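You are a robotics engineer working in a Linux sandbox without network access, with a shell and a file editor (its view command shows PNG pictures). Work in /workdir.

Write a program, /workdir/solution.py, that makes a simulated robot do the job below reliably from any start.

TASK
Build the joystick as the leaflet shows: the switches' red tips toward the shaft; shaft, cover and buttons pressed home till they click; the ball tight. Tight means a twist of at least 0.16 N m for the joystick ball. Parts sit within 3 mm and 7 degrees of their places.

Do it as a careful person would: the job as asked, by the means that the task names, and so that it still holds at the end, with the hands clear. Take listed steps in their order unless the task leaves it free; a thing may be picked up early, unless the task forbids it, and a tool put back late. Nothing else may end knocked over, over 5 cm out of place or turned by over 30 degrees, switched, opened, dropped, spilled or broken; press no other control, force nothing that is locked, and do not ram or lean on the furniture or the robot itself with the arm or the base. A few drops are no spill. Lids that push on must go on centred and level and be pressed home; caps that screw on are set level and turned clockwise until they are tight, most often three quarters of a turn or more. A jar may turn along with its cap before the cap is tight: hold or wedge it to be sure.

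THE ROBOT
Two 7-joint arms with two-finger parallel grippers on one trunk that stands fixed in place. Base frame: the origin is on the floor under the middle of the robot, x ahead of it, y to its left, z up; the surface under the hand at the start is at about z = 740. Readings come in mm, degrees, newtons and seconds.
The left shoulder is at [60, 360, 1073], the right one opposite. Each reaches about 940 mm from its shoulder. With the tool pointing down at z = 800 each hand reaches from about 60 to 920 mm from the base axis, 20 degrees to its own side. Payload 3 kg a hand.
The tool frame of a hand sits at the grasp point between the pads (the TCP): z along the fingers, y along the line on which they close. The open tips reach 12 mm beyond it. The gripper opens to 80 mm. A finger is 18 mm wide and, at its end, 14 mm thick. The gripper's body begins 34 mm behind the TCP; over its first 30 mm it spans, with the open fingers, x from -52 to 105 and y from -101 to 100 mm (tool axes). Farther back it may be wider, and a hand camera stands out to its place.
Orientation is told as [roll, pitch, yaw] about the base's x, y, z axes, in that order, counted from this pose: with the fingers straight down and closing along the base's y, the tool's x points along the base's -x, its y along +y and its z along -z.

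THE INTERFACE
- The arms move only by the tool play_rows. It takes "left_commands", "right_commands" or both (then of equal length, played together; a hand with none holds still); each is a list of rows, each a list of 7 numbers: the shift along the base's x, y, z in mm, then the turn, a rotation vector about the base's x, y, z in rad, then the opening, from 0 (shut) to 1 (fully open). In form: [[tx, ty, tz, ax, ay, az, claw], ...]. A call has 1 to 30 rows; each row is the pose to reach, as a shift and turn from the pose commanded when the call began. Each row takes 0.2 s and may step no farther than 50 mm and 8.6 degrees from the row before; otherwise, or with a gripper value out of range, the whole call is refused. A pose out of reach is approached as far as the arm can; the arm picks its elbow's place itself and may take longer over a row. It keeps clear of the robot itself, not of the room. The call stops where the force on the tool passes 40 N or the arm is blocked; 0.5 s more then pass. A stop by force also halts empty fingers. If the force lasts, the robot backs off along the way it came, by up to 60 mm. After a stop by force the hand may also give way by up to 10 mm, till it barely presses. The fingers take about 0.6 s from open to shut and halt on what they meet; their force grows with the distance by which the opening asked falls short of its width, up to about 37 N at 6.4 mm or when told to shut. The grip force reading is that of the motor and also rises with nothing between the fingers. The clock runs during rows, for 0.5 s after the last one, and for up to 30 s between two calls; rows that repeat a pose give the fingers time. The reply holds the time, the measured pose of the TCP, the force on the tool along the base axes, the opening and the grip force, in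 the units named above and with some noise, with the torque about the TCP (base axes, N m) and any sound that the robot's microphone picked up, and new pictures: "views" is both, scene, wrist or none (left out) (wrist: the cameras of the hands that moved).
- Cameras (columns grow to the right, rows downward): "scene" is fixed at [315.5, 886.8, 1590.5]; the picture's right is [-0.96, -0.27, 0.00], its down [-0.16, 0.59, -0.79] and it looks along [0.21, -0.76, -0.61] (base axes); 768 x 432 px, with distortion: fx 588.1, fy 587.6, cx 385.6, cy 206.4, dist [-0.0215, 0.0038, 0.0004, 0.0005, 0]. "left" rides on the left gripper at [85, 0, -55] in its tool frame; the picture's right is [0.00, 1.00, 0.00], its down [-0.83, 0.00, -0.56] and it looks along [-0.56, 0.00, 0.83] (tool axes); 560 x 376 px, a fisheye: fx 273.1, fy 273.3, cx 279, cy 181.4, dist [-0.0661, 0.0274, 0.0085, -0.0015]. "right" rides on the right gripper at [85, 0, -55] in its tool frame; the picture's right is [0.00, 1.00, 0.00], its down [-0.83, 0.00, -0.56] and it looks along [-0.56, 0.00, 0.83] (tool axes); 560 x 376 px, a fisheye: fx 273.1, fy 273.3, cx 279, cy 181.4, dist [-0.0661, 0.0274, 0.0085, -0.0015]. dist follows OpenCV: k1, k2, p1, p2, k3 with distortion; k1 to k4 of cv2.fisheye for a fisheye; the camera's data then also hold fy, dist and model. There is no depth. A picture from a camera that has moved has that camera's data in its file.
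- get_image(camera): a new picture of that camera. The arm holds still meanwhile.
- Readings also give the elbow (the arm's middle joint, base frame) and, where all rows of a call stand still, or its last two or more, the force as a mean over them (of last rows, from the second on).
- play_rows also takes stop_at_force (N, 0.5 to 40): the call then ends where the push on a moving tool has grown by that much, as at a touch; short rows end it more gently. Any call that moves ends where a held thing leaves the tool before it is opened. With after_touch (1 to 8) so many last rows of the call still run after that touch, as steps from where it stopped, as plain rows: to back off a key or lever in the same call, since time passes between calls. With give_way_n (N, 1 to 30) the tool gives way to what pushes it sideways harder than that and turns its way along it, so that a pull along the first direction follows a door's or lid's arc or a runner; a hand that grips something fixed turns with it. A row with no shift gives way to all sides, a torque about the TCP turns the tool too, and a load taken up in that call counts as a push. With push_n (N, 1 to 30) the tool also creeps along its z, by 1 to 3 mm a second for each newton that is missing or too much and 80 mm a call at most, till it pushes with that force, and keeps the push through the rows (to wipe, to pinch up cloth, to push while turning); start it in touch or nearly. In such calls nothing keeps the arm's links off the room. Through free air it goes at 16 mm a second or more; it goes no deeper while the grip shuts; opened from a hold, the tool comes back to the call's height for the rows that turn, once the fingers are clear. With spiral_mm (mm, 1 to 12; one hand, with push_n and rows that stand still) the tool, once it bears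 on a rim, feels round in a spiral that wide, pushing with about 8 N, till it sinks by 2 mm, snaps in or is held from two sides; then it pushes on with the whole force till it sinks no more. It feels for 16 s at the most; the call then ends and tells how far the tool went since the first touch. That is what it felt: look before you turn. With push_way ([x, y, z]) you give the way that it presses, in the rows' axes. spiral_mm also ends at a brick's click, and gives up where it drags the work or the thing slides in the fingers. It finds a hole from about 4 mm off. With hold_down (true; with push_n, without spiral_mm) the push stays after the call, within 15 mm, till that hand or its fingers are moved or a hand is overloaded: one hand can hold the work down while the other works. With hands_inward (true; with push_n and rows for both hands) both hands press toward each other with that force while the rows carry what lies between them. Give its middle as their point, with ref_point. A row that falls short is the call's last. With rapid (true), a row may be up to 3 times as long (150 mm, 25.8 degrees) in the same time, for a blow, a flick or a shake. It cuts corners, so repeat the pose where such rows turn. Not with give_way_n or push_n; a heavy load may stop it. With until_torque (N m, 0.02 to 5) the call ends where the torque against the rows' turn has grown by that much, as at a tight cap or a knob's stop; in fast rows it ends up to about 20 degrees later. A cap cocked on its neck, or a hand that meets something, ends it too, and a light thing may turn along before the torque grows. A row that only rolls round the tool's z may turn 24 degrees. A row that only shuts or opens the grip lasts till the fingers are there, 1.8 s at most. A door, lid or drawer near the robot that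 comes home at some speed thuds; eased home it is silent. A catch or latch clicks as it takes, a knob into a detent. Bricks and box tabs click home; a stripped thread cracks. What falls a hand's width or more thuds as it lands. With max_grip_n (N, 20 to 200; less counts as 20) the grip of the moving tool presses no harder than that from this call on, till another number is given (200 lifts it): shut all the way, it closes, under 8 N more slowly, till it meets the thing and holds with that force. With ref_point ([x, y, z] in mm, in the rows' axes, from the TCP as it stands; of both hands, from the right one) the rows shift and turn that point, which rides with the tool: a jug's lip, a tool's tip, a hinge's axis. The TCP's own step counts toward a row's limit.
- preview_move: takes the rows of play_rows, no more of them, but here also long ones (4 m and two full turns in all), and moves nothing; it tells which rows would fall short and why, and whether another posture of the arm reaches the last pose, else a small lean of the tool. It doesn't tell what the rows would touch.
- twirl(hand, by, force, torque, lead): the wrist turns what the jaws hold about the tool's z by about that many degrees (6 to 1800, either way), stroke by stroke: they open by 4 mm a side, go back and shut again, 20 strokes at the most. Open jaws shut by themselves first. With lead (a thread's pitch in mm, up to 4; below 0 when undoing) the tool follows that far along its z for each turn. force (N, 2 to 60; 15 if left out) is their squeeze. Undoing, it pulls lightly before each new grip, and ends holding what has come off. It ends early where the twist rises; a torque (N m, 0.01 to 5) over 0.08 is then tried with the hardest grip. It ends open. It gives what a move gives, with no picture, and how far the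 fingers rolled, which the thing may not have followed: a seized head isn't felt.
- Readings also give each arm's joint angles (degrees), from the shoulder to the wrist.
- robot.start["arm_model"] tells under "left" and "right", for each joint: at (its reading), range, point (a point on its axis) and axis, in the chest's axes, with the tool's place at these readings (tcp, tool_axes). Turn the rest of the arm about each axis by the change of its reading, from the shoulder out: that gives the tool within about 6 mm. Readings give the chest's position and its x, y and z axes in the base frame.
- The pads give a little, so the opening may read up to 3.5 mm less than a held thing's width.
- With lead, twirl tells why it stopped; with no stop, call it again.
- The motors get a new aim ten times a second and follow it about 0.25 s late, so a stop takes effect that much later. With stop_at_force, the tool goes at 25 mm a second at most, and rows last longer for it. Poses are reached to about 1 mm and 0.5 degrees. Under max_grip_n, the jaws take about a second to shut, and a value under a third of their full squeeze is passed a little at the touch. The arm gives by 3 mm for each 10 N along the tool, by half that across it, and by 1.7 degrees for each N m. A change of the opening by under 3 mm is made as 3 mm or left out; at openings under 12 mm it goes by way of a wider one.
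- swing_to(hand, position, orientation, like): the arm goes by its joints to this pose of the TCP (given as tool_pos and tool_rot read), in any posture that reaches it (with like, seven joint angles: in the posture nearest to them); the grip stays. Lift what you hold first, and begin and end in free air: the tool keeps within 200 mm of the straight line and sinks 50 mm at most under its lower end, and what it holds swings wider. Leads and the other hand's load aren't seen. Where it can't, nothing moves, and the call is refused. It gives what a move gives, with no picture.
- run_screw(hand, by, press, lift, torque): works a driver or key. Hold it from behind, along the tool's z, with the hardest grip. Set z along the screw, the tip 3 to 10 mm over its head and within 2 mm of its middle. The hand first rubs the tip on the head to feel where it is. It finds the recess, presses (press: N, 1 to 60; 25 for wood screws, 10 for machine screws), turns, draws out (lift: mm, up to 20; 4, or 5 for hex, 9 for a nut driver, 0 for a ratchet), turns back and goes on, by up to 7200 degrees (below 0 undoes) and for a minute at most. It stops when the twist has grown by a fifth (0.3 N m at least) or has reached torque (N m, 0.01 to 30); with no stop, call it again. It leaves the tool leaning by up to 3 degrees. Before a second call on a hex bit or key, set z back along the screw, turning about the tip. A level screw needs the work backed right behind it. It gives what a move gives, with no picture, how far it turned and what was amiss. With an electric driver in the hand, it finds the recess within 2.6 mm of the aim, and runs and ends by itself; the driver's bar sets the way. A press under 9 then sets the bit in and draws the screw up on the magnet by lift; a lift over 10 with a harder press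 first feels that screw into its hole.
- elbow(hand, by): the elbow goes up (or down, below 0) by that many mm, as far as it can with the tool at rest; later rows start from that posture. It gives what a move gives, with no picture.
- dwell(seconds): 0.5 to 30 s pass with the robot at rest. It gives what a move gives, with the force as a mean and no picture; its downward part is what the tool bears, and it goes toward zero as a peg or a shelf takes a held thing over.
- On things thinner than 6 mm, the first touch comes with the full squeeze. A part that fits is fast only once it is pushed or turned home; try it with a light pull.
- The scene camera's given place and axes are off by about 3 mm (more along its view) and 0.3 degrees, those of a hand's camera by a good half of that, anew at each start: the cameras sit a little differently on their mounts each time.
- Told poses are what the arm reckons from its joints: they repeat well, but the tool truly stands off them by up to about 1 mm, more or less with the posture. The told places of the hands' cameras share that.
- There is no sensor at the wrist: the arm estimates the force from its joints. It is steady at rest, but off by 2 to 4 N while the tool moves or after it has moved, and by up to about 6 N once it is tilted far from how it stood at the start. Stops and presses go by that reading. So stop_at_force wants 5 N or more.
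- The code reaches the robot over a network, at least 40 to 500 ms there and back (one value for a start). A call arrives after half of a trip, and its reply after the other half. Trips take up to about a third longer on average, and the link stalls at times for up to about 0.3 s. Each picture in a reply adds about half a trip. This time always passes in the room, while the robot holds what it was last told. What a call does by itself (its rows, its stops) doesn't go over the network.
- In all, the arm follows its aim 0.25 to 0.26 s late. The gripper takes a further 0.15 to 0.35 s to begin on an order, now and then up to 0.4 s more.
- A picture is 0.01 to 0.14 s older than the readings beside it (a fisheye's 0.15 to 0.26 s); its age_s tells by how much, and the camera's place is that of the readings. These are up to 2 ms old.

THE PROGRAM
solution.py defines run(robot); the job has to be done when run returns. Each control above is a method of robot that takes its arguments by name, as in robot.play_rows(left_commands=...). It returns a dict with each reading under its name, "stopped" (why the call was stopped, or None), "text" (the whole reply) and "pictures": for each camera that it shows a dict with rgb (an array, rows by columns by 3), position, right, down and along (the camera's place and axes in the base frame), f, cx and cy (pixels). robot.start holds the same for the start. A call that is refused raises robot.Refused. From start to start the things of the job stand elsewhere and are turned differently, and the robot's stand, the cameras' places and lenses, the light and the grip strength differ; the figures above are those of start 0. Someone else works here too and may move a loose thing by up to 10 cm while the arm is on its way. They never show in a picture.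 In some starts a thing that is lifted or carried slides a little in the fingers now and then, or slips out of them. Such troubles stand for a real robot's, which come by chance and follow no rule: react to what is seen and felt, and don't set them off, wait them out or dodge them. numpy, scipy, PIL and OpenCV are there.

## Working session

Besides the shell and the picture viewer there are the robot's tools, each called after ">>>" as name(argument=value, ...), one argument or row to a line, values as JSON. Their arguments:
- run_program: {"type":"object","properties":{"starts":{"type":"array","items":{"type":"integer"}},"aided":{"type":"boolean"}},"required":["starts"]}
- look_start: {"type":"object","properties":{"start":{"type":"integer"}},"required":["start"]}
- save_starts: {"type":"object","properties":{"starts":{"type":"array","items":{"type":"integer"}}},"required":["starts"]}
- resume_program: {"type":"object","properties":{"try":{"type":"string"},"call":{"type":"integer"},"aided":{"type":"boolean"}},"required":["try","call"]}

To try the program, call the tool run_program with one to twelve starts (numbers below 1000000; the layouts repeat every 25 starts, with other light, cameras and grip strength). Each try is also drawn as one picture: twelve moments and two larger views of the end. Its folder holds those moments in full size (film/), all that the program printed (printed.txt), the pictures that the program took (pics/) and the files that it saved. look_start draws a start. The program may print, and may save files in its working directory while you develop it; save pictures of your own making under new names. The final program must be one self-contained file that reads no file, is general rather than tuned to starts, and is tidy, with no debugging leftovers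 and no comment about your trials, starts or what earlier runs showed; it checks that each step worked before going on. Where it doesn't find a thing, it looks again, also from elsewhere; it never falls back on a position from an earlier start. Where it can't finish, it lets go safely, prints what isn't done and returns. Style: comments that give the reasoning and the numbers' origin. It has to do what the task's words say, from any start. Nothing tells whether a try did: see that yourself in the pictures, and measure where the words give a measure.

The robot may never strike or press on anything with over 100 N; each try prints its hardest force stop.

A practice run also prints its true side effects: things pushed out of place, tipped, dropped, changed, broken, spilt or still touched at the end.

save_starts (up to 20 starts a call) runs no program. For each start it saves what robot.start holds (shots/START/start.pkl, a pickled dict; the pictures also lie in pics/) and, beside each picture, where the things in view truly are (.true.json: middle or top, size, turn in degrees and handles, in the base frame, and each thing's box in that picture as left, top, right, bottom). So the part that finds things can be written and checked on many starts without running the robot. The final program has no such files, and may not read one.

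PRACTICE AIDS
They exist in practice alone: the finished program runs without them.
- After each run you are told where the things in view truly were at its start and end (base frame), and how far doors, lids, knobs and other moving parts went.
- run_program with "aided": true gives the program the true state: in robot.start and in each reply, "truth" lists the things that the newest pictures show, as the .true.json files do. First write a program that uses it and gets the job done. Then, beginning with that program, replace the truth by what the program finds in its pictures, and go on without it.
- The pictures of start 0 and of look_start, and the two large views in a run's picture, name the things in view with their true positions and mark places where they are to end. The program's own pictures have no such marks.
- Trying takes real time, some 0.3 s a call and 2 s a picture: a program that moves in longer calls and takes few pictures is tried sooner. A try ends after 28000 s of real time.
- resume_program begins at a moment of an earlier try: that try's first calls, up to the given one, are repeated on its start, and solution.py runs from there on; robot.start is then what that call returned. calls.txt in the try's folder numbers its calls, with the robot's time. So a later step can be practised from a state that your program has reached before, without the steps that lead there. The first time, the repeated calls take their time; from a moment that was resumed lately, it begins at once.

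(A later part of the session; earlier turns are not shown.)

View /tmp/m_043_start128.png

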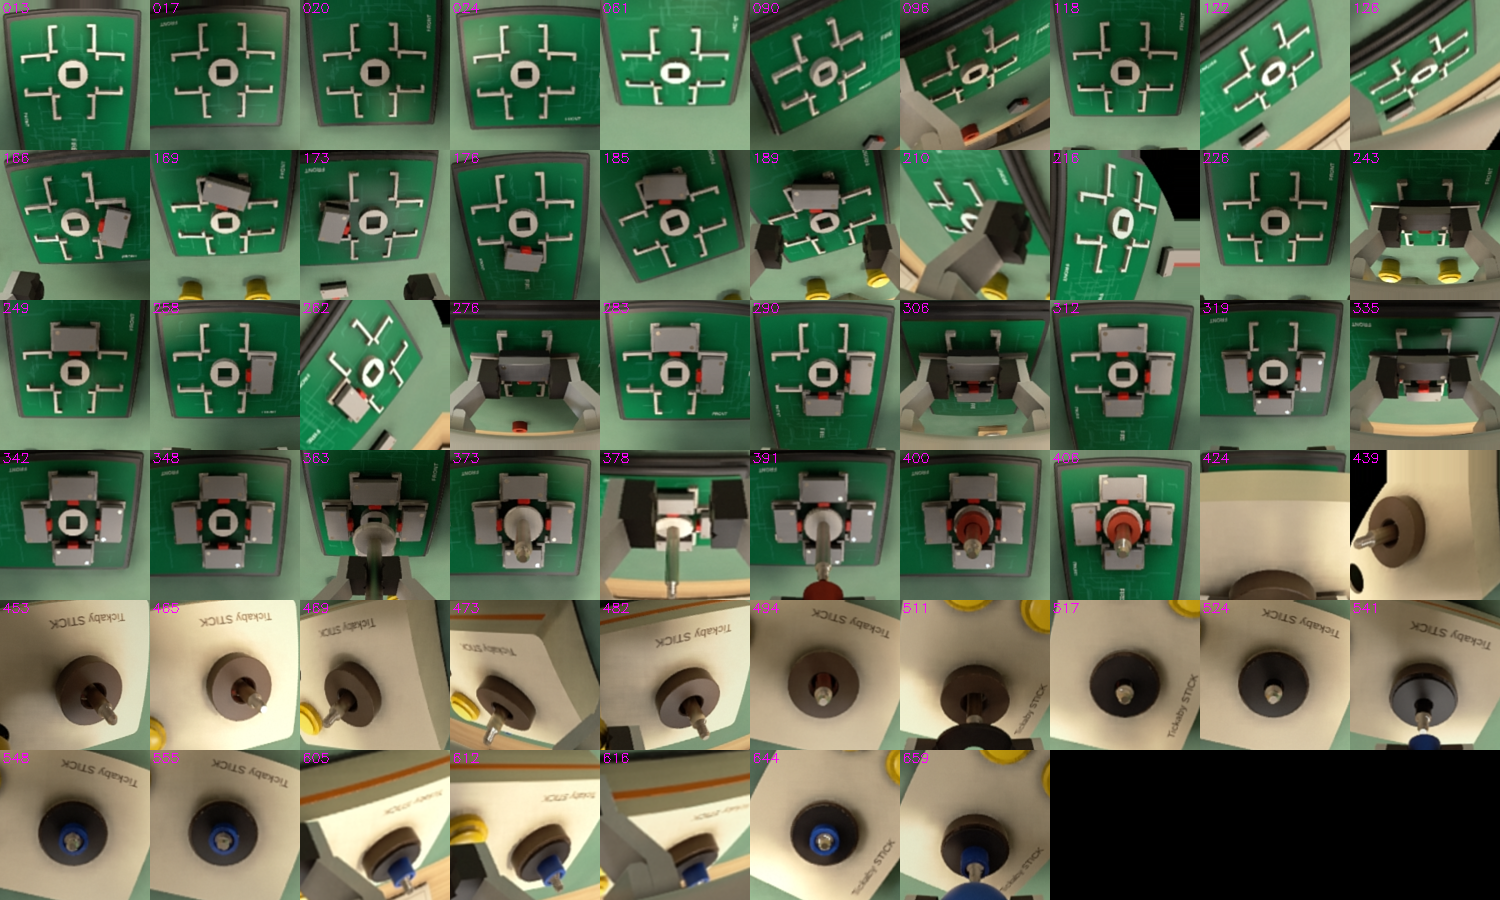

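View /tmp/m_4.png

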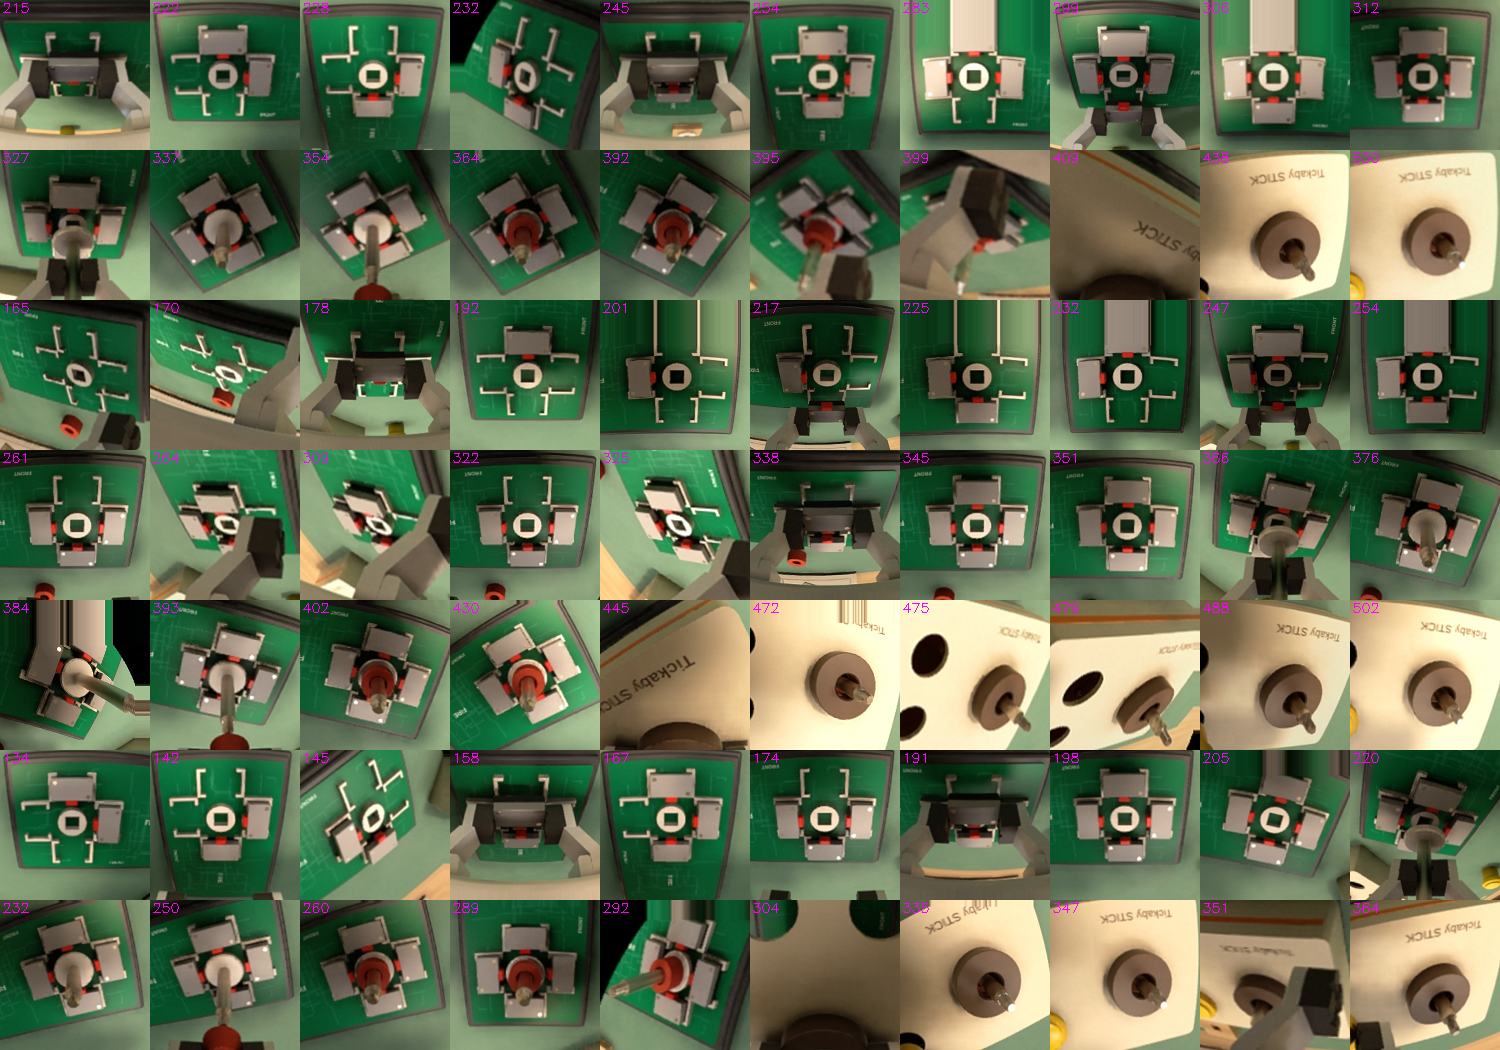

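View /workdir/runs/043_start128/film.png

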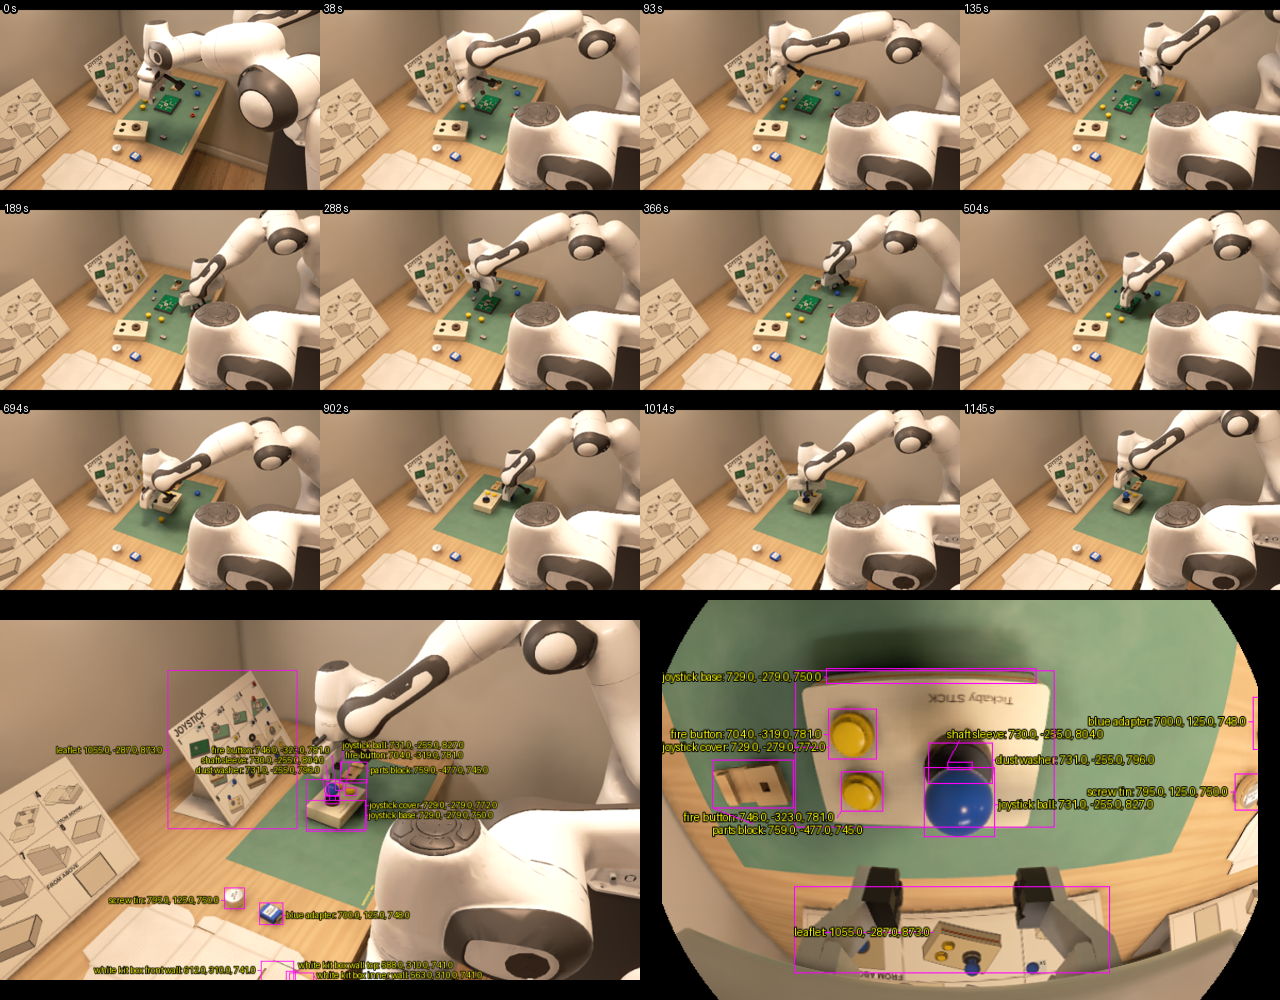

